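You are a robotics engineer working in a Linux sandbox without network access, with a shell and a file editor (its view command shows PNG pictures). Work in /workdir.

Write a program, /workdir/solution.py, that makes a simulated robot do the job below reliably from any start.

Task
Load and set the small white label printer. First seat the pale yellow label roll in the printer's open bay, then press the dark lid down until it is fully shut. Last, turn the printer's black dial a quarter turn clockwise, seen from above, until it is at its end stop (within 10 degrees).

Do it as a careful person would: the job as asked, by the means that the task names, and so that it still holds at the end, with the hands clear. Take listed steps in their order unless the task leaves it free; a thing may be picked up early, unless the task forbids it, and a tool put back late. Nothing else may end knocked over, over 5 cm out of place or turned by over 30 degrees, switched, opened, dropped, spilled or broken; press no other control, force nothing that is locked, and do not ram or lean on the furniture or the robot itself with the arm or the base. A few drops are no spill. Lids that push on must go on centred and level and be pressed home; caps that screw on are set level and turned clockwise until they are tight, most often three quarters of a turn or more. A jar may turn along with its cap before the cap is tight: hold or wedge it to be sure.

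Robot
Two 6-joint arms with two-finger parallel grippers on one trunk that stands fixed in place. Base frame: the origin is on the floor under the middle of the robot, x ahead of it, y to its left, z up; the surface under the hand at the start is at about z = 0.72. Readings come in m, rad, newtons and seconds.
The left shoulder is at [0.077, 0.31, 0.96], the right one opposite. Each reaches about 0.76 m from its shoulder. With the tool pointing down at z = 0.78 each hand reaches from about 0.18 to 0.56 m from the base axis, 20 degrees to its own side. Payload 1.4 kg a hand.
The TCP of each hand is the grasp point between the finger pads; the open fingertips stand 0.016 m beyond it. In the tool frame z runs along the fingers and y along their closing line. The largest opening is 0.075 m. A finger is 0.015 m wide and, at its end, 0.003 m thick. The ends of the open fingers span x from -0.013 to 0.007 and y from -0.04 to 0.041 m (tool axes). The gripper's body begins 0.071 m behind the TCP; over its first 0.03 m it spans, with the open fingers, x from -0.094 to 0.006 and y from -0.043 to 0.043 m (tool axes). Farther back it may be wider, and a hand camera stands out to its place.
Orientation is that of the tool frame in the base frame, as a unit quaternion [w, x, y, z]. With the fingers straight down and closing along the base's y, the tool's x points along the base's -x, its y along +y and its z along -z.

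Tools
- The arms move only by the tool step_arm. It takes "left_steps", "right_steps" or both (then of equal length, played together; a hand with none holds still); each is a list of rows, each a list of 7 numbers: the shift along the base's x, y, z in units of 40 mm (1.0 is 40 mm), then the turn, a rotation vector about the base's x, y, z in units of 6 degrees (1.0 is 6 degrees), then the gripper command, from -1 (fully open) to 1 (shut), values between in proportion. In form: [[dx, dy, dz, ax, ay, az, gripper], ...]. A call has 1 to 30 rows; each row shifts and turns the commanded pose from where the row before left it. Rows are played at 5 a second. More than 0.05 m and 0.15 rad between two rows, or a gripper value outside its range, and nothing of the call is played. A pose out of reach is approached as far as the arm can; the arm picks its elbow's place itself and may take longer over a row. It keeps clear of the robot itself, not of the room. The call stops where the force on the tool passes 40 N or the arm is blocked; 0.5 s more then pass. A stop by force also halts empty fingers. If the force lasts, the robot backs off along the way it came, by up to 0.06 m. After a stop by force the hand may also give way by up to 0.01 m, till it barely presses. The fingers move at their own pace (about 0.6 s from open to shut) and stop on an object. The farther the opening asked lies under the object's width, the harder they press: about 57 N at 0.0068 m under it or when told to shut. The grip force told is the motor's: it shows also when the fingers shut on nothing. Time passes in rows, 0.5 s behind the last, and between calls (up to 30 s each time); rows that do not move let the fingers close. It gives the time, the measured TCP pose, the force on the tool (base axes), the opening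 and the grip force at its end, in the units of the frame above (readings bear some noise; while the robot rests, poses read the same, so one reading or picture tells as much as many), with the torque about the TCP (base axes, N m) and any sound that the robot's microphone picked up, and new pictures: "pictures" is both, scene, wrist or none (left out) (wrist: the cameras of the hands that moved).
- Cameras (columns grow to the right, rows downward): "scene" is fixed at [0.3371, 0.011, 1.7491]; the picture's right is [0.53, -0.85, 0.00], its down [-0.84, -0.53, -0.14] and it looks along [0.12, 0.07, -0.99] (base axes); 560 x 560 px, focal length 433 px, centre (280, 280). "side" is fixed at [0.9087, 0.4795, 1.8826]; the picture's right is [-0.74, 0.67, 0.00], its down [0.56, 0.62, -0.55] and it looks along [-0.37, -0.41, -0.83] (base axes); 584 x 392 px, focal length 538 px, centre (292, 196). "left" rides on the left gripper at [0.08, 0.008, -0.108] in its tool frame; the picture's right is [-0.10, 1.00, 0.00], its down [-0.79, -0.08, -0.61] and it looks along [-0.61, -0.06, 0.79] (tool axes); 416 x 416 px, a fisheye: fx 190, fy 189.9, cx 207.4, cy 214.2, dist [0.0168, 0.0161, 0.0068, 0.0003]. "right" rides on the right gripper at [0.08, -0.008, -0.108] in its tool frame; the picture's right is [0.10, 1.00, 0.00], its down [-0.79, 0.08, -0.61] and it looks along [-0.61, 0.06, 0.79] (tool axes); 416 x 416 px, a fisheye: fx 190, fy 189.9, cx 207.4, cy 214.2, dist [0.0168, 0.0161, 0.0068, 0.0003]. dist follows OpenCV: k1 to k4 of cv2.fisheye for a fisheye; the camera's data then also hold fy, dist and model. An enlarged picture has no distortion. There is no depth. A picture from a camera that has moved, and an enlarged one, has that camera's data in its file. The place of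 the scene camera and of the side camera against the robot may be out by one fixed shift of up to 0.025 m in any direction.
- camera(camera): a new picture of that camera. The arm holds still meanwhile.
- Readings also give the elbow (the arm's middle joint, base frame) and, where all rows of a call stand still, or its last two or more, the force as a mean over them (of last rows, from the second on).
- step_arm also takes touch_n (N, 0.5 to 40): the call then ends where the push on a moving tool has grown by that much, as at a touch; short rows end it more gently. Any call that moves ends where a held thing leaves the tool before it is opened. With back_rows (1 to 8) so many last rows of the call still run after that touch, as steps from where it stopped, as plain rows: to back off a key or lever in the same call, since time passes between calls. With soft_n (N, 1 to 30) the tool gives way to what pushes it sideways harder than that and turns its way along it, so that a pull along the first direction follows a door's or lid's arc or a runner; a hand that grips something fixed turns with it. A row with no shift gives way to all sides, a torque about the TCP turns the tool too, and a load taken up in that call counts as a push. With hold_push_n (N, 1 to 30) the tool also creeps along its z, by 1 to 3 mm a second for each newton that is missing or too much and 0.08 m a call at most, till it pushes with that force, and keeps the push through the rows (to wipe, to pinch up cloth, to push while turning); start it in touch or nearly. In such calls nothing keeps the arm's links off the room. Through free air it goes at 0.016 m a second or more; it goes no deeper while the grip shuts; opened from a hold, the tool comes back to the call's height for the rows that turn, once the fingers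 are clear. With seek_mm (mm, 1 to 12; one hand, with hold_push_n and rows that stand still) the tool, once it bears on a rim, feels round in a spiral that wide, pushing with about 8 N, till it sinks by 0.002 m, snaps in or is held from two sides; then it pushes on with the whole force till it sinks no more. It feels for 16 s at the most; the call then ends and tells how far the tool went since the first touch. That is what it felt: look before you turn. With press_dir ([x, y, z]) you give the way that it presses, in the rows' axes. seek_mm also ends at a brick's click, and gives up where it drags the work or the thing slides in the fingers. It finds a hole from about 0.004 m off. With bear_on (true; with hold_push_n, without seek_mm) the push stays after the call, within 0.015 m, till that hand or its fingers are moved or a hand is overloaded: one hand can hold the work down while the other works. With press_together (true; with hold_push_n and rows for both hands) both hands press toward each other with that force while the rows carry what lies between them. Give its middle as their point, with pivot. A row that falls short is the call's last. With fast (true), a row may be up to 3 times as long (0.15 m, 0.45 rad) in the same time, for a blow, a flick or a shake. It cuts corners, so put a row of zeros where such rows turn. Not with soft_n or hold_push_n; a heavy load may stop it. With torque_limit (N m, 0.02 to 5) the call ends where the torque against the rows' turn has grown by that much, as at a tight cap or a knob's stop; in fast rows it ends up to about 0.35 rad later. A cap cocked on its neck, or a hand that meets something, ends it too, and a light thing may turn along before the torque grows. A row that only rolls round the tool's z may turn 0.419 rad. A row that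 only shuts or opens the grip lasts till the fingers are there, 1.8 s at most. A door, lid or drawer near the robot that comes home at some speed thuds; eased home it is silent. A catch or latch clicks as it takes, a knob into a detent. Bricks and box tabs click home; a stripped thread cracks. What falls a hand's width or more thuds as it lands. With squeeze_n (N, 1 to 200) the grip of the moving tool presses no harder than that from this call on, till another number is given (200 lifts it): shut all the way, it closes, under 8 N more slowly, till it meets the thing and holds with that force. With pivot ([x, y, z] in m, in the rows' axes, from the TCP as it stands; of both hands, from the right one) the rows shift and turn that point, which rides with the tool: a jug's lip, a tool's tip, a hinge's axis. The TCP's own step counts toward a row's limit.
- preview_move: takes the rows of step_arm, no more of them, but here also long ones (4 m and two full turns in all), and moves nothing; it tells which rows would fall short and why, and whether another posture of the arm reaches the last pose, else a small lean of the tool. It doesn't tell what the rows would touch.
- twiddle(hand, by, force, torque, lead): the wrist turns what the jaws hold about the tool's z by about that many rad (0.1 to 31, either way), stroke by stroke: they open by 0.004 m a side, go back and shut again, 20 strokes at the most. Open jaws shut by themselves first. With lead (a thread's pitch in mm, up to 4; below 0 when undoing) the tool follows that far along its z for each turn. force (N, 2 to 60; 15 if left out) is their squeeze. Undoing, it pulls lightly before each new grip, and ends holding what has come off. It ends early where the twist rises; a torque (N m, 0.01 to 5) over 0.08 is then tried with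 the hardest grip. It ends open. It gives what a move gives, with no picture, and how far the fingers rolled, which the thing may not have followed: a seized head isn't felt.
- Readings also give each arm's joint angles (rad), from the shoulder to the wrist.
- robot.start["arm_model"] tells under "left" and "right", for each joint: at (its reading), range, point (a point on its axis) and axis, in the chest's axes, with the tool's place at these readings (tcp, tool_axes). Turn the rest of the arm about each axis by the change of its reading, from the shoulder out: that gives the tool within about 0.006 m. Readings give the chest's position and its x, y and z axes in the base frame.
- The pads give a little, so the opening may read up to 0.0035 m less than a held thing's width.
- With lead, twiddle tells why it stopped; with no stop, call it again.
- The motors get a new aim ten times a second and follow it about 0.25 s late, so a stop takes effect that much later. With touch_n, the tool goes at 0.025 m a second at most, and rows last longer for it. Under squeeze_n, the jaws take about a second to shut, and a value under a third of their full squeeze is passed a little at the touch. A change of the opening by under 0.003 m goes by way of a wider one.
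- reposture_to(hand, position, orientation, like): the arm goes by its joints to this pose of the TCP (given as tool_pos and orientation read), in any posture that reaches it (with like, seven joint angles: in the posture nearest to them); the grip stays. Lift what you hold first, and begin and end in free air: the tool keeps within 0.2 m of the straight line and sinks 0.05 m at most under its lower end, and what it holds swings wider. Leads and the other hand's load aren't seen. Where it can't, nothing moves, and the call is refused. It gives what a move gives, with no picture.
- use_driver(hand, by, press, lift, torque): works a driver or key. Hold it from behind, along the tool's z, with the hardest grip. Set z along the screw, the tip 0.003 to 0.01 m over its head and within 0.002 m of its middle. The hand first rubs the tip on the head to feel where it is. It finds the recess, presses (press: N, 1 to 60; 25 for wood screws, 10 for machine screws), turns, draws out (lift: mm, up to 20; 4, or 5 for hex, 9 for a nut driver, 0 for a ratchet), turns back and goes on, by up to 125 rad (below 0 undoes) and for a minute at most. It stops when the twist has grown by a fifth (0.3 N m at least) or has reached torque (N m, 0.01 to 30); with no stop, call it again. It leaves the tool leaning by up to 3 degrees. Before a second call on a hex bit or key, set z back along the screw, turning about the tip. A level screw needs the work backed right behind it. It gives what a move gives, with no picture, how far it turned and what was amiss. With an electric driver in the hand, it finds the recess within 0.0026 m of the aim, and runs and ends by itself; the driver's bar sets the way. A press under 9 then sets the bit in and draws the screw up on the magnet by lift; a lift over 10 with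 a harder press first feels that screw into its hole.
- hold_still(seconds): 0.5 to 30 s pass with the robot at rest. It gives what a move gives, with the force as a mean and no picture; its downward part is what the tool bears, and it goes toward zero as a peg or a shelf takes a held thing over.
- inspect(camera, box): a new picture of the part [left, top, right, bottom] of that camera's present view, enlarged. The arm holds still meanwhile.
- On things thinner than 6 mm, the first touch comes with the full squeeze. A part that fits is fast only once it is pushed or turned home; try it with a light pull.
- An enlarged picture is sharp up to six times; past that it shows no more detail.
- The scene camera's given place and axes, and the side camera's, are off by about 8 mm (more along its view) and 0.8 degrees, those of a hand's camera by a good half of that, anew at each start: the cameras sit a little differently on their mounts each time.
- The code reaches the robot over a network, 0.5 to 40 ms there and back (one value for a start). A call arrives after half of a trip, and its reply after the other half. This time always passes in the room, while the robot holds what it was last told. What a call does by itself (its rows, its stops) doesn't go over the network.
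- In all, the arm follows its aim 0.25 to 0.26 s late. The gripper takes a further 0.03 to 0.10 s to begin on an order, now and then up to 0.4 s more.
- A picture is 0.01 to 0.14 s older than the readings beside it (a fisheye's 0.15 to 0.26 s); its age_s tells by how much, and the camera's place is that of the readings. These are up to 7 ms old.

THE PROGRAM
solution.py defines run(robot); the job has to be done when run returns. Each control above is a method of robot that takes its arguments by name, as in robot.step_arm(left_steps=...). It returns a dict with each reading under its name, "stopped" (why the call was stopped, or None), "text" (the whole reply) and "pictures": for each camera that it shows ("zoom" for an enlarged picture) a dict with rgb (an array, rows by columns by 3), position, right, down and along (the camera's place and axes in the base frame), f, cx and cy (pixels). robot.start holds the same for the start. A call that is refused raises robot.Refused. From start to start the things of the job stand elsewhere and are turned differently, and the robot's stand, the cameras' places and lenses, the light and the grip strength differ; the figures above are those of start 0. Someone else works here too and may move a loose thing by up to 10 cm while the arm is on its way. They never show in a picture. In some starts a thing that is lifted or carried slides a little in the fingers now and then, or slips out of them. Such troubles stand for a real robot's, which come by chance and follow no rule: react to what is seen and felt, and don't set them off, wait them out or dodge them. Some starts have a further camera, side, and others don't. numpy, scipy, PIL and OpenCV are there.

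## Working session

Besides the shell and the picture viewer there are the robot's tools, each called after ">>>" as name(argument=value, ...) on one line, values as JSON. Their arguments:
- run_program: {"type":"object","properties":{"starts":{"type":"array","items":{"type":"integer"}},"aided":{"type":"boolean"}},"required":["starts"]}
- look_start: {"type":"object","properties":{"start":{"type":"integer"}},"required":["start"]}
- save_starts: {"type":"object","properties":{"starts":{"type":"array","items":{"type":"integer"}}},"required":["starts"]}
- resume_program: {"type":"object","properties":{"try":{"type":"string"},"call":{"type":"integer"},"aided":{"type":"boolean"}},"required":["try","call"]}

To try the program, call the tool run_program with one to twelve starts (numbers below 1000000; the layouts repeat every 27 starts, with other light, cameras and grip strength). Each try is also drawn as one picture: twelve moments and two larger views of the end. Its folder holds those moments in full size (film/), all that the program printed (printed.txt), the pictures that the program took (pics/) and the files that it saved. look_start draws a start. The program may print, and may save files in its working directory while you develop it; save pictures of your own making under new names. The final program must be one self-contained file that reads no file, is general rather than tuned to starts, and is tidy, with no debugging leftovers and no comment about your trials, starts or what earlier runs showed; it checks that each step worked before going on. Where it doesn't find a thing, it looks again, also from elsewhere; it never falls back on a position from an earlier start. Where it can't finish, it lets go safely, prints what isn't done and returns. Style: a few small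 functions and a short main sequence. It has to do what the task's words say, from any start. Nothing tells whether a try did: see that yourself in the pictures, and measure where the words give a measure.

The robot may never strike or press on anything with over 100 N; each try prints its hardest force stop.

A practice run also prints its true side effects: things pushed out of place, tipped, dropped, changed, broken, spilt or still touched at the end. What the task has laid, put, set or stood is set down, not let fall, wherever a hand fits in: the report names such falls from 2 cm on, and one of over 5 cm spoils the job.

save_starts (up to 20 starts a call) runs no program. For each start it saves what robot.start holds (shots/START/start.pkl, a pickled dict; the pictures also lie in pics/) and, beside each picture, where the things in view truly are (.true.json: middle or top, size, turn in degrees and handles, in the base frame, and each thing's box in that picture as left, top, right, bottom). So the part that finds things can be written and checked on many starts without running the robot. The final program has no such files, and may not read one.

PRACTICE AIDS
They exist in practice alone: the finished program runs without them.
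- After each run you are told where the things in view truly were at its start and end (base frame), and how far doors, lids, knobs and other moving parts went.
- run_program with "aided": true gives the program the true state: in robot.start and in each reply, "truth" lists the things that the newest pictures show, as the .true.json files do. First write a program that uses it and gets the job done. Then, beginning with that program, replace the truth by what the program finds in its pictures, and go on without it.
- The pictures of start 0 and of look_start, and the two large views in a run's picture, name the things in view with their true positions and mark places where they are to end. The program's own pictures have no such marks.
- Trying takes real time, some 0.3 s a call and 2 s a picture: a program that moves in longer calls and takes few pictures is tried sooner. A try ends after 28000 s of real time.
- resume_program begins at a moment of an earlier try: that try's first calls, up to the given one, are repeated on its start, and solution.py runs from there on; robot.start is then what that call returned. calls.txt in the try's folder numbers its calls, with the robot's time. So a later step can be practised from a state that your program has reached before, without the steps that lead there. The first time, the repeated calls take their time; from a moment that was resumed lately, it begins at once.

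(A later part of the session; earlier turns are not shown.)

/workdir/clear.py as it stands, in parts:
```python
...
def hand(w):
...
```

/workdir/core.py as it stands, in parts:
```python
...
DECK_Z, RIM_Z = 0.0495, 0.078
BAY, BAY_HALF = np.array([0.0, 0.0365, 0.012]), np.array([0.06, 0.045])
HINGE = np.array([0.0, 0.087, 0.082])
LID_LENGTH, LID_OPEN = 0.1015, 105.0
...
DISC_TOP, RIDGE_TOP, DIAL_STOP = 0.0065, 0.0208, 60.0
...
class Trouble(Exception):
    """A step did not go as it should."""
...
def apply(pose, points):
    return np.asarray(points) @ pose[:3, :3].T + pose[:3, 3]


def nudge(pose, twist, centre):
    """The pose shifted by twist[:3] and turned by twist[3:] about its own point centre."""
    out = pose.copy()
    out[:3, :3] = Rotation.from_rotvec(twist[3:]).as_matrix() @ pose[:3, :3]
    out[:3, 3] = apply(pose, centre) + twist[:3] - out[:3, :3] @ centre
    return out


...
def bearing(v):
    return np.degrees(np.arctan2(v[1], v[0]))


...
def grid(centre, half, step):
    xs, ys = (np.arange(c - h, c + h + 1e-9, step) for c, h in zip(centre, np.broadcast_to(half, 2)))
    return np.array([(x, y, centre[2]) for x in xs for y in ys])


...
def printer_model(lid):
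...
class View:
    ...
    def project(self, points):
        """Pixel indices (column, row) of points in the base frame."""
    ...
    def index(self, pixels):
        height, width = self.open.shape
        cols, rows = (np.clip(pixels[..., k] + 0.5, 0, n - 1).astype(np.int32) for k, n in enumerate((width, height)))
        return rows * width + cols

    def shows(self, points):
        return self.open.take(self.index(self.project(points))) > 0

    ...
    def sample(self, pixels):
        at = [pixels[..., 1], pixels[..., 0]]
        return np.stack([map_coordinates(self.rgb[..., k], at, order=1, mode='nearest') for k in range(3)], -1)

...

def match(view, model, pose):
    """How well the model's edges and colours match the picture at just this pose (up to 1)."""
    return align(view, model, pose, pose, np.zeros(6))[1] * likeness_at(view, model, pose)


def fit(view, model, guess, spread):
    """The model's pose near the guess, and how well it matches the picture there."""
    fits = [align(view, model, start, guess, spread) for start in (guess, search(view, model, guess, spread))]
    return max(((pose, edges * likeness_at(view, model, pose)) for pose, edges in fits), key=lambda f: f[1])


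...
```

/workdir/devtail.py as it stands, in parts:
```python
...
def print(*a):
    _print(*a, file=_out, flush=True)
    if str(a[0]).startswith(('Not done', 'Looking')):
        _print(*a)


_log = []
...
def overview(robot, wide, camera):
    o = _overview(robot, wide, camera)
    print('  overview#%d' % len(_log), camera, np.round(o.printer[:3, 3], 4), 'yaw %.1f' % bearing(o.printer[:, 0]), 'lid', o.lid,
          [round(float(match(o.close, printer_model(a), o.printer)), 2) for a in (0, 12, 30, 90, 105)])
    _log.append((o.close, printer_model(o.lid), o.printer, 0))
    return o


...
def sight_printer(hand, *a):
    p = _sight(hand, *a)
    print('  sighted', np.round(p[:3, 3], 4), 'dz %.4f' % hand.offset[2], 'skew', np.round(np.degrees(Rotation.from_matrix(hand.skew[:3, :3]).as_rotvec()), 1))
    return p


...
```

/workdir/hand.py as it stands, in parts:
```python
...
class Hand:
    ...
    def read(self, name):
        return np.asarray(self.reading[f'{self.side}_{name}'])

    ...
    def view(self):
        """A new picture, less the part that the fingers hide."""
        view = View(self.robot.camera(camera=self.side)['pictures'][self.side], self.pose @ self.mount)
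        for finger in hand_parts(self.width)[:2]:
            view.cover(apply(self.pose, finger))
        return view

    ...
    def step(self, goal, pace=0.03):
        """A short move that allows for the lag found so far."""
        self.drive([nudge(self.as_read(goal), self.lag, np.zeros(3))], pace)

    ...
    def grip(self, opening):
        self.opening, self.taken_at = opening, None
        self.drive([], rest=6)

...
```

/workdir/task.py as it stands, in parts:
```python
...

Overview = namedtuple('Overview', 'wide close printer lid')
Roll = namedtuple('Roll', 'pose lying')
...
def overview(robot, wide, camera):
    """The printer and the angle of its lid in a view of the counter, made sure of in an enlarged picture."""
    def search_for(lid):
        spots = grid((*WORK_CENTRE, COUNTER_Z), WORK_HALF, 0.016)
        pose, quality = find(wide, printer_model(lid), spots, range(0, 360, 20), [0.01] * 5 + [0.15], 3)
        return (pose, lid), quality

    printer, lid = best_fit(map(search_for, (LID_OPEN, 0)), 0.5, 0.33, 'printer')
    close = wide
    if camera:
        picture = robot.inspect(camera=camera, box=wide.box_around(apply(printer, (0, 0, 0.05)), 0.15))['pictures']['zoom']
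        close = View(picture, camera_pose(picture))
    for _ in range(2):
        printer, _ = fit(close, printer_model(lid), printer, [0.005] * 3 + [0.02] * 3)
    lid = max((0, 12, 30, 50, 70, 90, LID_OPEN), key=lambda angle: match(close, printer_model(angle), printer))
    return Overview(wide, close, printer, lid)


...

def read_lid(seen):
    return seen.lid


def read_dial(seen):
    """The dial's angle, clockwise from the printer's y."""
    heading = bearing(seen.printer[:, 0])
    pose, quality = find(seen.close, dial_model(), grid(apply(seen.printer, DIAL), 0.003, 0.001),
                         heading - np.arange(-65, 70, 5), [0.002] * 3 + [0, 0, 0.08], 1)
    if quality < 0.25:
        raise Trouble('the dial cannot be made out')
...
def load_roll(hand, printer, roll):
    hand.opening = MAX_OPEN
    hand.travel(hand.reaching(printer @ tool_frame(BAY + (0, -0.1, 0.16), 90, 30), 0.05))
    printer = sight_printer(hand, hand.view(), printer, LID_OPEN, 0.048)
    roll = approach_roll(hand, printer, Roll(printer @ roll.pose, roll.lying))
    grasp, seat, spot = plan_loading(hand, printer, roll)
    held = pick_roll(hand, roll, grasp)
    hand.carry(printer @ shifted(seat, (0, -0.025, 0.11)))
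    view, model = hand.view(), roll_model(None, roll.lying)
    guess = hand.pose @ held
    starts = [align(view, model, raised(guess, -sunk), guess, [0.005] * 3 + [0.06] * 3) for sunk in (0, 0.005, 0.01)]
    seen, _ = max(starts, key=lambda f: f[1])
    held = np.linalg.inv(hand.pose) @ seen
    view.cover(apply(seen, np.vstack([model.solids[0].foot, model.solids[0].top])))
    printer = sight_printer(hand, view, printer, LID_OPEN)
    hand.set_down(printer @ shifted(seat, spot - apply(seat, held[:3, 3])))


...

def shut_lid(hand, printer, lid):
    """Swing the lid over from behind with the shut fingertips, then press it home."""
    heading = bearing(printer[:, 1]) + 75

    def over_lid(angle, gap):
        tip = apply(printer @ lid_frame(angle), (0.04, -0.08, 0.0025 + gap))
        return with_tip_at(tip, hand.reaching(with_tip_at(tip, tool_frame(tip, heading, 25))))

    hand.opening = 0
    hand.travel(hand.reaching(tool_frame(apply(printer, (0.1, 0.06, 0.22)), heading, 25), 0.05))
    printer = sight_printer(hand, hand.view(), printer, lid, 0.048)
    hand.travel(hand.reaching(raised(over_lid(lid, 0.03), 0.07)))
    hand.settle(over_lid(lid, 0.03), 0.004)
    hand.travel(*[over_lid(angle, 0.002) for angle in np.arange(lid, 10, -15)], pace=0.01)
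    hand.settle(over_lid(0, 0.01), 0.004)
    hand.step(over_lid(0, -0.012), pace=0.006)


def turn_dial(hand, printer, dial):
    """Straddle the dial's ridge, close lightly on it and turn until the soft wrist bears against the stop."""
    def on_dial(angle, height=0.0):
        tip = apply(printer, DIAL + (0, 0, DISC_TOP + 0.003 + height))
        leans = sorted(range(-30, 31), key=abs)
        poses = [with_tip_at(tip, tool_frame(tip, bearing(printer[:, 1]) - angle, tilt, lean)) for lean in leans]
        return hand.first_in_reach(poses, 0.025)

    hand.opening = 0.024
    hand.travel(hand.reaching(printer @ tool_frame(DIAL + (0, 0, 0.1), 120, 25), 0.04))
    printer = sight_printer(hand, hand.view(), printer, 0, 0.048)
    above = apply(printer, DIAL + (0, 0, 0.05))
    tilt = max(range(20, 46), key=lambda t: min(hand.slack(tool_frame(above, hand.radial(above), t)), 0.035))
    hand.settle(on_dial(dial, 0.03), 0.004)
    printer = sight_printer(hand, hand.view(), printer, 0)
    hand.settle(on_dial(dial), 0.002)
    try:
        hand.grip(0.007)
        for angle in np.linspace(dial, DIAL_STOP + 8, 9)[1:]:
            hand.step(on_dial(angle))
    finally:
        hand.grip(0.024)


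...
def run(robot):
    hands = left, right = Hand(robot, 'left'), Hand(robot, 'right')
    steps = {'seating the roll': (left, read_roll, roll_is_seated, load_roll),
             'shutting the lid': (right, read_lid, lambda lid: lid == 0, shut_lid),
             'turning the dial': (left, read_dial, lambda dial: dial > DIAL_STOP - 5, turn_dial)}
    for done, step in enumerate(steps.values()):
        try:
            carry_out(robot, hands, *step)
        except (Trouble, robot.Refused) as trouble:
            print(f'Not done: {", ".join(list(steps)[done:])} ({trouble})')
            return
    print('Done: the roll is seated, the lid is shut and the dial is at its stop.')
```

View /workdir/v/fits.png

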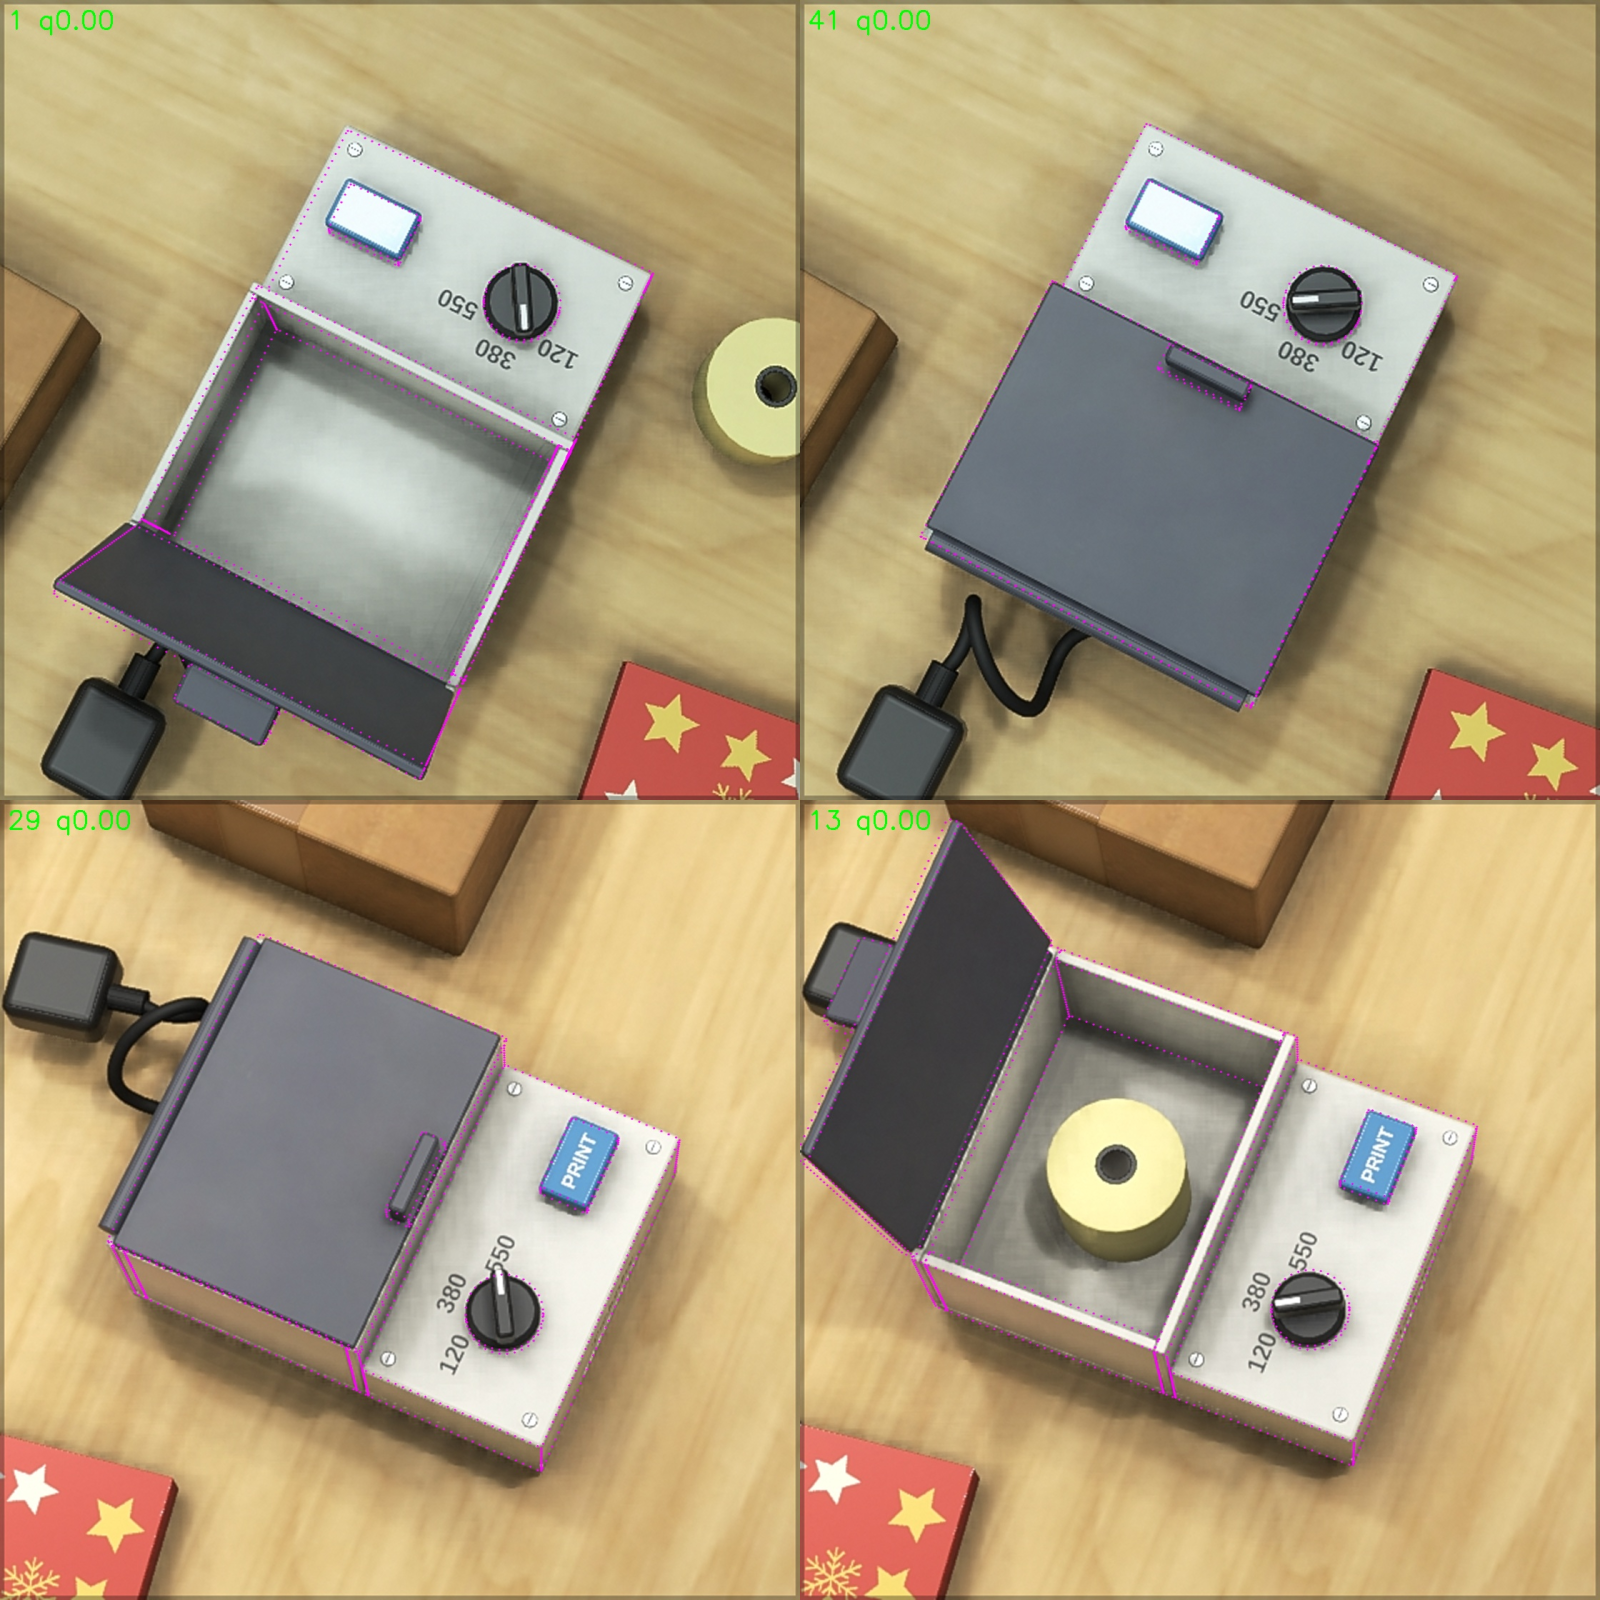

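```bash
cd /workdir && python - <<'E'
s=open('core.py').read()
a=s.index('def match(view');b=s.index('def fit(view')
s=s[:a]+s[b:]
s=s.replace('''"""The model's pose near the guess, and how well it matches the picture there."""''','''"""The model's pose near the guess, and how well its edges and colours match the picture (up to 1)."""''')
open('core.py','w').write(s)
s=open('task.py').read()
s=s.replace("Overview = namedtuple('Overview', 'wide close printer lid')","Overview = namedtuple('Overview', 'wide close printer')")
s=s.replace('''    """The printer and the angle of its lid in a view of the counter, made sure of in an enlarged picture."""''','''    """The printer in a view of the counter, made sure of in an enlarged picture."""''')
s=s.replace('''    lid = max((0, 12, 30, 50, 70, 90, LID_OPEN), key=lambda angle: match(close, printer_model(angle), printer))
    return Overview(wide, close, printer, lid)''','''    return Overview(wide, close, printer)''')
s=s.replace('''def read_lid(seen):
    return seen.lid
''','''def read_lid(seen):
    """Whether the lid is shut: then its whole place is evenly dark, with nothing of the rim or the roll showing."""
    lid, deck = (apply(seen.printer, spots) for spots in (grid((0, BAY[1], HINGE[2] + 0.0025), (0.062, 0.047), 0.002),
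                                                          grid((0, -0.05, DECK_Z), (0.06, 0.032), 0.004)))
    if seen.close.shows(np.vstack([lid, deck])).mean() < 0.98:
        raise Trouble('the lid is not in full view')
    lid, deck = (seen.close.sample(seen.close.project(points)).mean(1) for points in (lid, deck))
    dark, light = np.percentile(lid, (10, 96))
    return light < 0.8 * np.percentile(deck, 70) and light < 1.9 * dark
''')
s=s.replace("def shut_lid(hand, printer, lid):","def shut_lid(hand, printer, _):")
s=s.replace("printer = sight_printer(hand, hand.view(), printer, lid, 0.048)","printer = sight_printer(hand, hand.view(), printer, LID_OPEN, 0.048)")
s=s.replace("over_lid(lid, 0.03)","over_lid(LID_OPEN, 0.03)").replace("np.arange(lid, 10, -15)","np.arange(LID_OPEN, 10, -15)")
s=s.replace("(right, read_lid, lambda lid: lid == 0, shut_lid)","(right, read_lid, bool, shut_lid)")
s=s.replace("DISC_TOP + 0.003 + height","DISC_TOP + 0.007 + height")
s=s.replace('''    try:
        hand.grip(0.007)
        for angle in np.linspace(dial, DIAL_STOP + 8, 9)[1:]:
            hand.step(on_dial(angle))
''','''    path = [on_dial(angle) for angle in np.linspace(dial, DIAL_STOP + 8, 9)[1:]]
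    try:
        hand.grip(0.0072 + 0.01 * abs(path[-1][2, 1]))
        for pose in path:
            hand.step(pose)
''')
open('task.py','w').write(s)
s=open('devtail.py').read()
a=s.index("    print('  overview#%d'");b=s.index("    return o")
s=s[:a]+'''    lid, deck = (apply(o.printer, spots) for spots in (grid((0, BAY[1], HINGE[2] + 0.0025), (0.062, 0.047), 0.002), grid((0, -0.05, DECK_Z), (0.06, 0.032), 0.004)))
    lid, deck = (o.close.sample(o.close.project(points)).mean(1) for points in (lid, deck))
    dark, light = np.percentile(lid, (10, 96))
    print('  overview#%d' % len(_log), camera, np.round(o.printer[:3, 3], 4), 'yaw %.1f' % bearing(o.printer[:, 0]), 'LID %.2f %.2f' % (light / np.percentile(deck, 70), light / dark))
    _log.append((o.close, printer_model(0 if light < 0.8 * np.percentile(deck, 70) else 105), o.printer, 0))
'''+s[b:]
open('devtail.py','w').write(s)
E
cat > build.sh <<'E'
cat core.py hand.py task.py > full.py; cat full.py devtail.py > solution.py; python -c "import full"
E
sh build.sh
```

```text
(no output)
```

>>> run_program(starts=[9,4,8,10,16,19], aided=true)

```text
start 9: the program ran to its end; ended at 181 s after 69 calls; force stops 0; side effects: none; picture: runs/012_start9/film.png
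truly, at the start (base frame, m): label roll middle [0.527, 0.053, 0.742], turned -159.0 degrees; label roll bay top [0.607, -0.112, 0.732], turned -135.0 degrees; label roll lid middle [0.651, -0.156, 0.855], turned to 105.0 degrees (shut 0.0, open 105.0); price dial middle [0.561, -0.03, 0.777], turned to -30.0 degrees (shut -60.0, open 60.0); print key middle [0.514, -0.073, 0.777], slid to -0.0 (shut 0.0, open 0.002); parcel middle [0.488, -0.304, 0.755], turned -138.0 degrees; marker pen middle [0.359, -0.394, 0.729], turned -60.0 degrees; price label printer middle [0.581, -0.086, 0.759], turned -135.0 degrees; pen pot middle [0.44, -0.479, 0.769], turned -135.0 degrees
truly, at the end (base frame, m): label roll middle [0.613, -0.119, 0.754], turned -177.0 degrees; label roll lid middle [0.604, -0.109, 0.801], turned to -0.0 degrees (shut 0.0, open 105.0); price dial middle [0.562, -0.03, 0.777], turned to 59.6 degrees (shut -60.0, open 60.0); marker pen middle [0.359, -0.394, 0.729], turned -60.0 degrees; pen pot middle [0.44, -0.479, 0.769], turned -135.0 degrees; parcel middle [0.488, -0.304, 0.755], turned -138.0 degrees; print key middle [0.515, -0.073, 0.777], slid to -0.0 (shut 0.0, open 0.002); empty tape core middle [0.58, -0.438, 0.73], turned -135.0 degrees
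truly, parts that move: label roll lid turns from 0 (shut) to 105 (open) degrees: 105 at the start, -0 to 105 on the way, -0 at the end; price dial turns from -60 (shut) to 60 (open) degrees: -30 at the start, -30 to 59.6 on the way, 59.6 at the end; print key slides from 0 (shut) to 2 (open) mm: -0 at the start, -0 to -0 on the way, -0 at the end; sealer arm turns from -18 (shut) to 0 (open) degrees: -18 at the start, -18 to -18 on the way, -18 at the end

start 4: the program ran to its end; ended at 55 s after 23 calls; force stops 2, the hardest at 40 N; side effects: label roll is still touched; picture: runs/012_start4/film.png
truly, at the start (base frame, m): label roll middle [0.567, 0.134, 0.742], turned 117.0 degrees; label roll bay top [0.571, -0.147, 0.732], turned -135.0 degrees; label roll lid middle [0.616, -0.191, 0.855], turned to 105.0 degrees (shut 0.0, open 105.0); price dial middle [0.525, -0.066, 0.777], turned to -30.0 degrees (shut -60.0, open 60.0); print key middle [0.479, -0.108, 0.777], slid to -0.0 (shut 0.0, open 0.002); parcel middle [0.453, -0.339, 0.755], turned -138.0 degrees; price label printer middle [0.546, -0.121, 0.759], turned -135.0 degrees; marker pen middle [0.323, -0.429, 0.729], turned -60.0 degrees; price label printer cord middle [0.61, -0.215, 0.751]; pen pot middle [0.405, -0.515, 0.769], turned -135.0 degrees; price label printer plug middle [0.629, -0.261, 0.741], turned -135.0 degrees
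truly, at the end (base frame, m): label roll middle [0.559, -0.139, 0.788], turned 91.0 degrees; label roll bay top [0.571, -0.147, 0.732], turned -135.0 degrees; label roll lid middle [0.616, -0.191, 0.855], turned to 105.0 degrees (shut 0.0, open 105.0); price dial middle [0.525, -0.066, 0.777], turned to -30.0 degrees (shut -60.0, open 60.0); price label printer middle [0.546, -0.121, 0.759], turned -135.0 degrees; print key middle [0.479, -0.108, 0.777], slid to -0.0 (shut 0.0, open 0.002); price label printer cord middle [0.61, -0.215, 0.751]; price label printer plug middle [0.629, -0.261, 0.741], turned -135.0 degrees; gift box lid middle [0.757, -0.042, 0.73], turned -128.0 degrees; parcel middle [0.453, -0.339, 0.755], turned -138.0 degrees; two-unit coin middle [0.751, -0.284, 0.725], turned -105.0 degrees; coin dish middle [0.765, -0.27, 0.727], turned -135.0 degrees; memo block middle [0.67, -0.359, 0.731], turned -131.0 degrees; two-unit coin middle [0.783, -0.252, 0.725], turned -135.0 degrees; memo block middle [0.607, -0.423, 0.731], turned -138.0 degrees; marker pen middle [0.323, -0.429, 0.729], turned -60.0 degrees
truly, parts that move: label roll lid turns from 0 (shut) to 105 (open) degrees: 105 at the start, 105 to 105 on the way, 105 at the end; price dial turns from -60 (shut) to 60 (open) degrees: -30 at the start, -30 to -30 on the way, -30 at the end; print key slides from 0 (shut) to 2 (open) mm: -0 at the start, -0 to -0 on the way, -0 at the end; spray bottle trigger turns from 0 (shut) to 20 (open) degrees: -0 at the start, -0 to -0 on the way, -0 at the end
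Looking again: stopped in row 2 (left hand): the force on the tool passed its limit at 40 N (the readings are from after the stop); the commanded pose is now the measured one
Not done: seating the roll, shutting the lid, turning the dial (stopped in row 6 (left hand): the force on the tool passed its limit at 40 N (the readings are from after the stop); the commanded pose is now the measured one)

start 8: the program ran to its end; ended at 395 s after 163 calls; force stops 0; side effects: none; picture: runs/012_start8/film.png
truly, at the start (base frame, m): label roll middle [0.642, 0.243, 0.742], turned 125.0 degrees; label roll bay top [0.571, -0.076, 0.732], turned -135.0 degrees; label roll lid middle [0.616, -0.121, 0.855], turned to 105.0 degrees (shut 0.0, open 105.0); price dial middle [0.525, 0.005, 0.777], turned to -30.0 degrees (shut -60.0, open 60.0); print key middle [0.479, -0.037, 0.777], slid to -0.0 (shut 0.0, open 0.002); parcel middle [0.453, -0.269, 0.755], turned -138.0 degrees; price label printer middle [0.546, -0.05, 0.759], turned -135.0 degrees; marker pen middle [0.323, -0.358, 0.729], turned -60.0 degrees; pen pot middle [0.405, -0.444, 0.769], turned -135.0 degrees; price label printer plug middle [0.629, -0.191, 0.741], turned -135.0 degrees
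truly, at the end (base frame, m): label roll middle [0.571, -0.077, 0.754], turned 84.0 degrees; label roll lid middle [0.567, -0.073, 0.801], turned to -0.0 degrees (shut 0.0, open 105.0); price dial middle [0.525, 0.006, 0.777], turned to 59.0 degrees (shut -60.0, open 60.0); marker pen middle [0.323, -0.358, 0.729], turned -60.0 degrees; pen pot middle [0.405, -0.444, 0.769], turned -135.0 degrees; parcel middle [0.453, -0.269, 0.755], turned -138.0 degrees; empty tape core middle [0.545, -0.403, 0.73], turned -135.0 degrees; embossing lever middle [0.557, -0.542, 0.797], turned to -30.0 degrees (shut -30.0, open 0.0); till zero key middle [0.32, -0.716, 0.823], slid to -0.0 (shut 0.0, open 0.002)
truly, parts that move: label roll lid turns from 0 (shut) to 105 (open) degrees: 105 at the start, -0 to 105 on the way, -0 at the end; price dial turns from -60 (shut) to 60 (open) degrees: -30 at the start, -30 to 60 on the way, 59 at the end; print key slides from 0 (shut) to 2 (open) mm: -0 at the start, -0 to -0 on the way, -0 at the end; embossing lever turns from -30 (shut) to 0 (open) degrees: -30 at the start, -30 to -30 on the way, -30 at the end; spray bottle trigger turns from 0 (shut) to 20 (open) degrees: -0 at the start, -0 to -0 on the way, -0 at the end; shopping basket right handle turns from 90 (shut) to -12 (open) degrees: 90 at the start, 90 to 90 on the way, 90 at the end; till zero key slides from 0 (shut) to 2 (open) mm: -0 at the start, -0 to -0 on the way, -0 at the end; sealer arm turns from -18 (shut) to 0 (open) degrees: -18 at the start, -18 to -18 on the way, -18 at the end
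Looking again: the left arm cannot reach that far
Not done: turning the dial (it did not come off in several tries)

start 10: the program ran to its end; ended at 172 s after 66 calls; force stops 0; side effects: none; picture: runs/012_start10/film.png
truly, at the start (base frame, m): label roll middle [0.588, 0.148, 0.742], turned -74.0 degrees; label roll bay top [0.501, -0.076, 0.732], turned -135.0 degrees; label roll lid middle [0.545, -0.121, 0.855], turned to 105.0 degrees (shut 0.0, open 105.0); price dial middle [0.455, 0.005, 0.777], turned to -30.0 degrees (shut -60.0, open 60.0); print key middle [0.408, -0.037, 0.777], slid to -0.0 (shut 0.0, open 0.002); parcel middle [0.382, -0.269, 0.755], turned -138.0 degrees; price label printer middle [0.475, -0.051, 0.759], turned -135.0 degrees; price label printer plug middle [0.558, -0.191, 0.741], turned -135.0 degrees; marker pen middle [0.252, -0.358, 0.729], turned -60.0 degrees; pen pot middle [0.334, -0.444, 0.769], turned -135.0 degrees; memo block middle [0.536, -0.352, 0.731], turned -138.0 degrees; empty tape core middle [0.474, -0.403, 0.73], turned -135.0 degrees; memo block middle [0.6, -0.288, 0.731], turned -131.0 degrees
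truly, at the end (base frame, m): label roll middle [0.502, -0.078, 0.754], turned -102.0 degrees; label roll lid middle [0.498, -0.074, 0.801], turned to -0.0 degrees (shut 0.0, open 105.0); price dial middle [0.455, 0.005, 0.777], turned to 60.0 degrees (shut -60.0, open 60.0); marker pen middle [0.252, -0.358, 0.729], turned -60.0 degrees; pen pot middle [0.334, -0.444, 0.769], turned -135.0 degrees; parcel middle [0.382, -0.269, 0.755], turned -138.0 degrees; empty tape core middle [0.474, -0.403, 0.73], turned -135.0 degrees; embossing lever middle [0.486, -0.543, 0.797], turned to -30.0 degrees (shut -30.0, open 0.0); memo block middle [0.536, -0.352, 0.731], turned -138.0 degrees; print key middle [0.408, -0.037, 0.777], slid to -0.0 (shut 0.0, open 0.002); embossing press middle [0.476, -0.532, 0.743], turned -135.0 degrees; till zero key middle [0.249, -0.716, 0.823], slid to -0.0 (shut 0.0, open 0.002); price label printer plug middle [0.558, -0.191, 0.741], turned -135.0 degrees; price label printer cord middle [0.539, -0.145, 0.751]; till one key middle [0.271, -0.738, 0.823], slid to -0.0 (shut 0.0, open 0.002)
truly, parts that move: label roll lid turns from 0 (shut) to 105 (open) degrees: 105 at the start, -0 to 105 on the way, -0 at the end; price dial turns from -60 (shut) to 60 (open) degrees: -30 at the start, -33.2 to 60 on the way, 60 at the end; print key slides from 0 (shut) to 2 (open) mm: -0 at the start, -0 to -0 on the way, -0 at the end; embossing lever turns from -30 (shut) to 0 (open) degrees: -30 at the start, -30 to -30 on the way, -30 at the end; spray bottle trigger turns from 0 (shut) to 20 (open) degrees: -0 at the start, -0 to -0 on the way, -0 at the end; till zero key slides from 0 (shut) to 2 (open) mm: -0 at the start, -0 to -0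 on the way, -0 at the end; till one key slides from 0 (shut) to 2 (open) mm: -0 at the start, -0 to -0 on the way, -0 at the end; sealer arm turns from -18 (shut) to 0 (open) degrees: -18 at the start, -18 to -18 on the way, -18 at the end

start 16: the program ran to its end; ended at 175 s after 65 calls; force stops 0; side effects: none; picture: runs/012_start16/film.png
truly, at the start (base frame, m): label roll middle [0.438, 0.117, 0.742], turned -167.0 degrees; label roll bay top [0.536, -0.112, 0.732], turned -135.0 degrees; label roll lid middle [0.58, -0.156, 0.855], turned to 105.0 degrees (shut 0.0, open 105.0); price dial middle [0.49, -0.03, 0.777], turned to -30.0 degrees (shut -60.0, open 60.0); print key middle [0.443, -0.073, 0.777], slid to -0.0 (shut 0.0, open 0.002); parcel middle [0.417, -0.304, 0.755], turned -138.0 degrees; price label printer middle [0.51, -0.086, 0.759], turned -135.0 degrees; marker pen middle [0.288, -0.394, 0.729], turned -60.0 degrees; price label printer plug middle [0.594, -0.226, 0.741], turned -135.0 degrees; pen pot middle [0.369, -0.479, 0.769], turned -135.0 degrees; empty tape core middle [0.509, -0.438, 0.73], turned -135.0 degrees
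truly, at the end (base frame, m): label roll middle [0.536, -0.11, 0.754], turned 175.0 degrees; label roll lid middle [0.533, -0.109, 0.801], turned to -0.0 degrees (shut 0.0, open 105.0); price dial middle [0.49, -0.03, 0.777], turned to 56.8 degrees (shut -60.0, open 60.0); marker pen middle [0.288, -0.394, 0.729], turned -60.0 degrees; parcel middle [0.417, -0.304, 0.755], turned -138.0 degrees; pen pot middle [0.369, -0.479, 0.769], turned -135.0 degrees; empty tape core middle [0.509, -0.438, 0.73], turned -135.0 degrees; print key middle [0.443, -0.073, 0.777], slid to -0.0 (shut 0.0, open 0.002); embossing lever middle [0.521, -0.578, 0.797], turned to -30.0 degrees (shut -30.0, open 0.0); memo block middle [0.571, -0.387, 0.731], turned -138.0 degrees; price label printer cord middle [0.574, -0.18, 0.751]; price label printer plug middle [0.594, -0.226, 0.741], turned -135.0 degrees; price label printer middle [0.51, -0.086, 0.759], turned -135.0 degrees
truly, parts that move: label roll lid turns from 0 (shut) to 105 (open) degrees: 105 at the start, -0 to 105 on the way, -0 at the end; price dial turns from -60 (shut) to 60 (open) degrees: -30 at the start, -30.5 to 60 on the way, 56.8 at the end; print key slides from 0 (shut) to 2 (open) mm: -0 at the start, -0 to -0 on the way, -0 at the end; embossing lever turns from -30 (shut) to 0 (open) degrees: -30 at the start, -30 to -30 on the way, -30 at the end

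start 19: the program ran to its end; ended at 225 s after 82 calls; force stops 0; side effects: none; picture: runs/012_start19/film.png
truly, at the start (base frame, m): label roll middle [0.623, 0.114, 0.742], turned -153.0 degrees; label roll bay top [0.607, -0.041, 0.732], turned -135.0 degrees; label roll lid middle [0.651, -0.085, 0.855], turned to 105.0 degrees (shut 0.0, open 105.0); price dial middle [0.561, 0.04, 0.777], turned to -30.0 degrees (shut -60.0, open 60.0); print key middle [0.514, -0.002, 0.777], slid to -0.0 (shut 0.0, open 0.002); parcel middle [0.488, -0.233, 0.755], turned -138.0 degrees; marker pen middle [0.359, -0.323, 0.729], turned -60.0 degrees; price label printer middle [0.581, -0.015, 0.759], turned -135.0 degrees; pen pot middle [0.44, -0.409, 0.769], turned -135.0 degrees
truly, at the end (base frame, m): label roll middle [0.608, -0.041, 0.754], turned 156.0 degrees; label roll bay top [0.607, -0.041, 0.732], turned -135.0 degrees; label roll lid middle [0.604, -0.038, 0.801], turned to -0.0 degrees (shut 0.0, open 105.0); price dial middle [0.561, 0.04, 0.777], turned to 58.1 degrees (shut -60.0, open 60.0); marker pen middle [0.359, -0.323, 0.729], turned -60.0 degrees; pen pot middle [0.44, -0.409, 0.769], turned -135.0 degrees; parcel middle [0.488, -0.233, 0.755], turned -138.0 degrees; till zero key middle [0.355, -0.68, 0.823], slid to -0.0 (shut 0.0, open 0.002); till one key middle [0.377, -0.702, 0.823], slid to -0.0 (shut 0.0, open 0.002); empty tape core middle [0.58, -0.368, 0.73], turned -135.0 degrees; till cash key middle [0.313, -0.723, 0.823], slid to -0.0 (shut 0.0, open 0.002); embossing lever middle [0.592, -0.507, 0.797], turned to -30.0 degrees (shut -30.0, open 0.0)
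truly, parts that move: label roll lid turns from 0 (shut) to 105 (open) degrees: 105 at the start, -0 to 105 on the way, -0 at the end; price dial turns from -60 (shut) to 60 (open) degrees: -30 at the start, -30 to 60 on the way, 58.1 at the end; print key slides from 0 (shut) to 2 (open) mm: -0 at the start, -0 to -0 on the way, -0 at the end; till zero key slides from 0 (shut) to 2 (open) mm: -0 at the start, -0 to -0 on the way, -0 at the end; till one key slides from 0 (shut) to 2 (open) mm: -0 at the start, -0 to -0 on the way, -0 at the end; till cash key slides from 0 (shut) to 2 (open) mm: -0 at the start, -0 to -0 on the way, -0 at the end; embossing lever turns from -30 (shut) to 0 (open) degrees: -30 at the start, -30 to -30 on the way, -30 at the end; sealer arm turns from -18 (shut) to 0 (open) degrees: -18 at the start, -18 to -18 on the way, -18 at the end
Looking again: the roll slipped out of the fingers
```

```bash
cd /workdir; cut -c1-235 runs/012_start4/log.txt | tail -32
```

```text
  find#4 printer q 0.67 [ 0.5439 -0.1456  0.7382] yaw -137.9 nh 1 f 190 cpu 2.2
  sighted [ 0.54   -0.1316  0.72  ] dz -0.0109 skew [-2.7  5.  -1.2]
  plan tilt 46 heading -19 radial -19 slack 0.164 0.009 [0.     0.0395 0.0345] turn 0
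   mv l t 28.3 [0.5593 0.125  0.8731] err [-1.4 -0.6 -5.1] [ 0.3  0.6 -0.4] lag [0 0 0 0 0 0] F [ 3.  -1.  -0.9] M [ 0.02  0.03 -0.03] w 0.0752 0.1 slack 0.146  
   TRUE left [(' roll', [0.567, 0.134, 0.742], 117.0, 0), ('l lid', 105.0), (' dial', -30.0), ('inter', [0.546, -0.121, 0.759], -135.0, 0)]
  find#5 roll q 0.66 [0.565  0.1325 0.7451] yaw 0.0 nh 1 f 190 cpu 1.9
  plan tilt 46 heading -18 radial -18 slack 0.163 0.009 [0.     0.0395 0.0345] turn 0
   mv l t 33.0 [0.5655 0.1302 0.8172] err [ 0.5 -2.3  6.3] [-0.2 -0.8 -0.3] lag [0 0 0 0 0 0] F [ 0.1 -1.3  1.1] M [0.03 0.02 0.  ] w 0.0752 0.1 slack 0.160  
   TRUE left [(' roll', [0.567, 0.134, 0.742], 117.0, 0), ('l lid', 105.0), (' dial', -30.0), ('inter', [0.546, -0.121, 0.759], -135.0, 0)]
  find#6 roll q 0.65 [0.5649 0.1336 0.7443] yaw 0.0 nh 1 f 190 cpu 1.2
  plan tilt 46 heading -18 radial -18 slack 0.163 0.009 [0.     0.0395 0.0345] turn 0
   mv l t 37.0 [0.5645 0.1312 0.7671] err [-0.4 -2.4  7.1] [-0.2 -0.5 -0.2] lag [0 0 0 0 0 0] F [-2.2 -0.1  2.5] M [ 0.    0.03 -0.01] w 0.0752 0.1 slack 0.164  
   mv l t 38.2 [0.563  0.1331 0.7585] err [-1.9 -0.5 -1.5] [0.1 0.1 0. ] lag [ 0  2 -6  0  0  0] F [-3.8  0.3  0.6] M [0.04 0.02 0.01] w 0.0752 0.1 slack 0.164  
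   TRUE left [(' roll', [0.567, 0.134, 0.742], 117.0, 0), ('l lid', 105.0), (' dial', -30.0), ('inter', [0.546, -0.121, 0.759], -135.0, 0)]
  find#7 roll q 0.33 [0.5651 0.1333 0.7445] yaw -0.0 nh 1 f 190 cpu 0.5
   mv l t 40.7 [0.5632 0.1336 0.7586] err [-1.7  0.  -1.4] [-0.1  0.4 -0.1] lag [ 0  2 -6  0  0  0] F [-2.1  0.2  1.8] M [ 0.05  0.04 -0.01] w 0.0506 57.8 slack 0.163  
   mv l t 42.6 [0.5766 0.1298 0.8037] err [ -6.4   1.8 -19.1] [ 0.6  2.3 -0.1] lag [ 0  2 -6  0  0  0] F [ 2.7 -1.1 -2.7] M [ 0.   -0.03 -0.03] w 0.0506 57.9 slack 0.163  
   mv l t 46.1 [ 0.5474 -0.137   0.8761] err [-2.8  4.9 -4.1] [0.6 0.5 0.6] lag [0 0 0 0 0 0] F [-9.7  8.6 -2. ] M [-0.05 -0.04  0.05] w 0.0506 57.9 slack 0.023  
   TRUE left [(' roll', [0.554, -0.129, 0.856], 91.0, 1), ('l lid', 105.0), (' dial', -30.0), ('inter', [0.546, -0.121, 0.759], -135.0, 0)]
  held#8 share 0.94 [-2.1  1.8  1.   1.7  1.2 -0.1]
  held#9 share 0.94 [-2.1  1.8  1.   1.7  1.2 -0.1]
  held#10 share 0.89 [-0.7  0.3  0.2  0.2 -0.2  0. ]
  find#11 printer q 0.55 [ 0.5404 -0.1299  0.7242] yaw -134.5 nh 1 f 190 cpu 1.3
  sighted [ 0.5406 -0.1327  0.72  ] dz -0.0150 skew [-1.8  4.2 -1.3]
   mv l t 49.3 [ 0.5653 -0.1555  0.8443] err [-3.5  5.8 -3.3] [ 0.9  1.1 -0. ] lag [0 0 0 0 0 0] F [-7.   5.8 -1. ] M [0.01 0.03 0.  ] w 0.0506 57.7 slack 0.020  
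   mv l t 50.5 [ 0.5694 -0.1618  0.8488] err [ 0.6 -0.5  1.2] [-0.  -0.1 -0.1] lag [ 3 -5  3 -1 -1  0] F [-4.5  4.7  0.1] M [ 0.03 -0.01 -0.01] w 0.0506 58.2 slack 0.018  
   mv l t 51.8 [ 0.5735 -0.1671  0.8235] err [ 4.7 -5.8 15.9] [-1.8 -1.5 -0.1] lag [ 3 -5  3 -1 -1  0] F [-7.6  8.1  1.7] M [-0.13 -0.08 -0.05] w 0.0506 58.0 slack 0.002  
   mv l t 53.0 [ 0.5725 -0.1655  0.8082] err [ 3.7 -4.2  0.6] [-0.9 -1.2  0.1] lag [ -1   0 -10   1   0   0] F [-2.2  1.5 -0.2] M [-0.04  0.    0.06] w 0.0506 58.0 slack 0.002  
   mv l t 53.8 [ 0.5654 -0.1577  0.7777] err [0. 0. 0.] [0. 0. 0.] lag [0 0 0 0 0 0] F [10.6 -9.5 -2.9] M [0.03 0.04 0.01] w 0.0506 58.2 slack 0.004 stopped in row 2 (left hand): the force on the tool passed its limit at 40 N (the read
Looking again: stopped in row 2 (left hand): the force on the tool passed its limit at 40 N (the readings are from after the stop); the commanded pose is now the measured one
   mv l t 55.5 [ 0.5614 -0.1535  0.796 ] err [0. 0. 0.] [0. 0. 0.] lag [0 0 0 0 0 0] F [ 3.6 -4.2 -2.2] M [0.05 0.06 0.01] w 0.0506 57.9 slack 0.003 stopped in row 6 (left hand): the force on the tool passed its limit at 40 N (the read
Not done: seating the roll, shutting the lid, turning the dial (stopped in row 6 (left hand): the force on the tool passed its limit at 40 N (the readings are from after the stop); the commanded pose is now the measured one)
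```

```bash
cd /workdir && grep -h "SURVEY\|Looking\|dial q\|plan\|TRUE scene" runs/012_start8/log.txt | cut -c1-170 | head -36; grep -B3 -A1 "Looking" runs/012_start8/log.txt | cut -c1-330; for s in 9 8 10 16 19; do echo $s $(grep -o "LID.*" runs/012_start$s/log.txt | cut -c5- | tr '\n' ';') $(grep "read_dial" runs/012_start$s/log.txt | cut -c17-); done
```

```text
   TRUE scene [(' roll', [0.642, 0.243, 0.742], 125.0, 0), ('l lid', 105.0), (' dial', -30.0)]
SURVEY read_roll (array([-0.2764, -0.1422,  0.0225]), 135, False)
  plan tilt 36 heading -6 radial -6 slack 0.074 0.017 [0.     0.0365 0.0345] turn 0
  plan tilt 36 heading -6 radial -6 slack 0.074 0.017 [0.     0.0365 0.0345] turn 0
  plan tilt 36 heading -5 radial -5 slack 0.072 0.017 [0.     0.0365 0.0345] turn 0
   TRUE scene [(' roll', [0.573, -0.077, 0.754], 85.0, 0), ('l lid', 105.0), (' dial', -30.0)]
SURVEY read_roll (array([-0.0012,  0.0366,  0.0345]), 135, False)
   TRUE scene [(' roll', [0.573, -0.077, 0.754], 85.0, 0), ('l lid', 105.0), (' dial', -30.0)]
SURVEY read_lid 0.0
   TRUE scene [(' roll', [0.573, -0.077, 0.754], 85.0, 0), ('l lid', -0.0), (' dial', -30.0)]
SURVEY read_lid 1.0
   TRUE scene [(' roll', [0.573, -0.077, 0.754], 85.0, 0), ('l lid', -0.0), (' dial', -30.0)]
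  find#29 dial q 0.49 [ 0.534  -0.0165  0.7866] yaw -108.3 nh 27 f 1945 cpu 0.7
SURVEY read_dial -27.1
   TRUE scene [(' roll', [0.572, -0.079, 0.754], 83.0, 0), ('l lid', -0.0), (' dial', 59.4)]
  find#35 dial q 0.49 [ 0.5363 -0.0185  0.7867] yaw -143.3 nh 27 f 1945 cpu 0.7
SURVEY read_dial 6.9
Looking again: the left arm cannot reach that far
   TRUE scene [(' roll', [0.572, -0.079, 0.754], 83.0, 0), ('l lid', -0.0), (' dial', 60.0)]
  find#41 dial q 0.44 [ 0.5359 -0.0192  0.7866] yaw -144.7 nh 27 f 1945 cpu 0.6
SURVEY read_dial 8.2
   TRUE scene [(' roll', [0.572, -0.078, 0.754], 84.0, 0), ('l lid', -0.0), (' dial', 57.6)]
  find#47 dial q 0.48 [ 0.5351 -0.0184  0.7869] yaw -142.5 nh 27 f 1955 cpu 0.7
SURVEY read_dial 6.3
   TRUE scene [(' roll', [0.571, -0.078, 0.754], 84.0, 0), ('l lid', -0.0), (' dial', 58.9)]
  find#53 dial q 0.49 [ 0.5357 -0.0175  0.7867] yaw -144.0 nh 27 f 1955 cpu 0.5
SURVEY read_dial 7.9
   TRUE scene [(' roll', [0.571, -0.077, 0.754], 84.0, 0), ('l lid', -0.0), (' dial', 59.0)]
  find#59 dial q 0.51 [ 0.5347 -0.0177  0.7864] yaw -142.6 nh 27 f 1945 cpu 0.7
SURVEY read_dial 6.8
   mv l t 220.2 [0.5276 0.0023 0.8058] err [ 4.1 -2.7  7.6] [-1.2 -0.4  0.6] lag [  5   7 -40   2   0   0] F [-7.9  4.1 12.1] M [0.09 0.18 0.04] w 0.0106 1.1 slack 0.025  
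   mv l t 221.6 [0.5273 0.0021 0.8057] err [ 3.7 -3.3  7.7] [-1.4  0.2  0.5] lag [  5   7 -40   2   0   0] F [ 0.4 -0.2 13.1] M [0.17 0.19 0.07] w 0.0106 1.7 slack 0.025  
   mv l t 223.0 [0.525  0.0017 0.8092] err [0. 0. 0.] [0. 0. 0.] lag [0 0 0 0 0 0] F [-2.5  0.9  0.4] M [-0.02  0.1  -0.05] w 0.0244 0.0 slack 0.025  ["left hand out of reach, approached as far as the arm can: row 1 (row 1: the arm can't take that pose from this posture; short by 0.0 m and 0.052 rad)"]
Looking again: the left arm cannot reach that far
   mv l t 225.2 [0.5378 0.0056 0.8344] err [ -1.1  11.3 -61. ] [ 0.6  0.7 -0.5] lag [0 0 0 0 0 0] F [ 3.9 -1.8 -1.8] M [0.   0.08 0.  ] w 0.0244 0.0 slack 0.042  
9 1.04 2.60;1.01 3.24;1.01 3.23;0.56 1.09;0.56 1.09;0.56 1.09; -29.8 60.3
8 1.03 2.54;1.01 2.71;1.01 2.69;0.55 1.13;0.55 1.13;0.55 1.13;0.55 1.13;0.55 1.13;0.55 1.13;0.55 1.14; -27.1 6.9 8.2 6.3 7.9 6.8
10 1.03 2.84;1.01 3.32;1.01 3.32;0.55 1.07;0.55 1.07;0.55 1.07; -33.3 60.5
16 1.05 2.25;1.05 2.66;1.05 2.63;0.56 1.12;0.56 1.12;0.56 1.12; -30.2 61.9
19 1.04 2.84;1.04 2.84;1.01 2.98;1.01 2.97;0.55 1.11;0.55 1.11;0.55 1.11; -27.6 56.7
```

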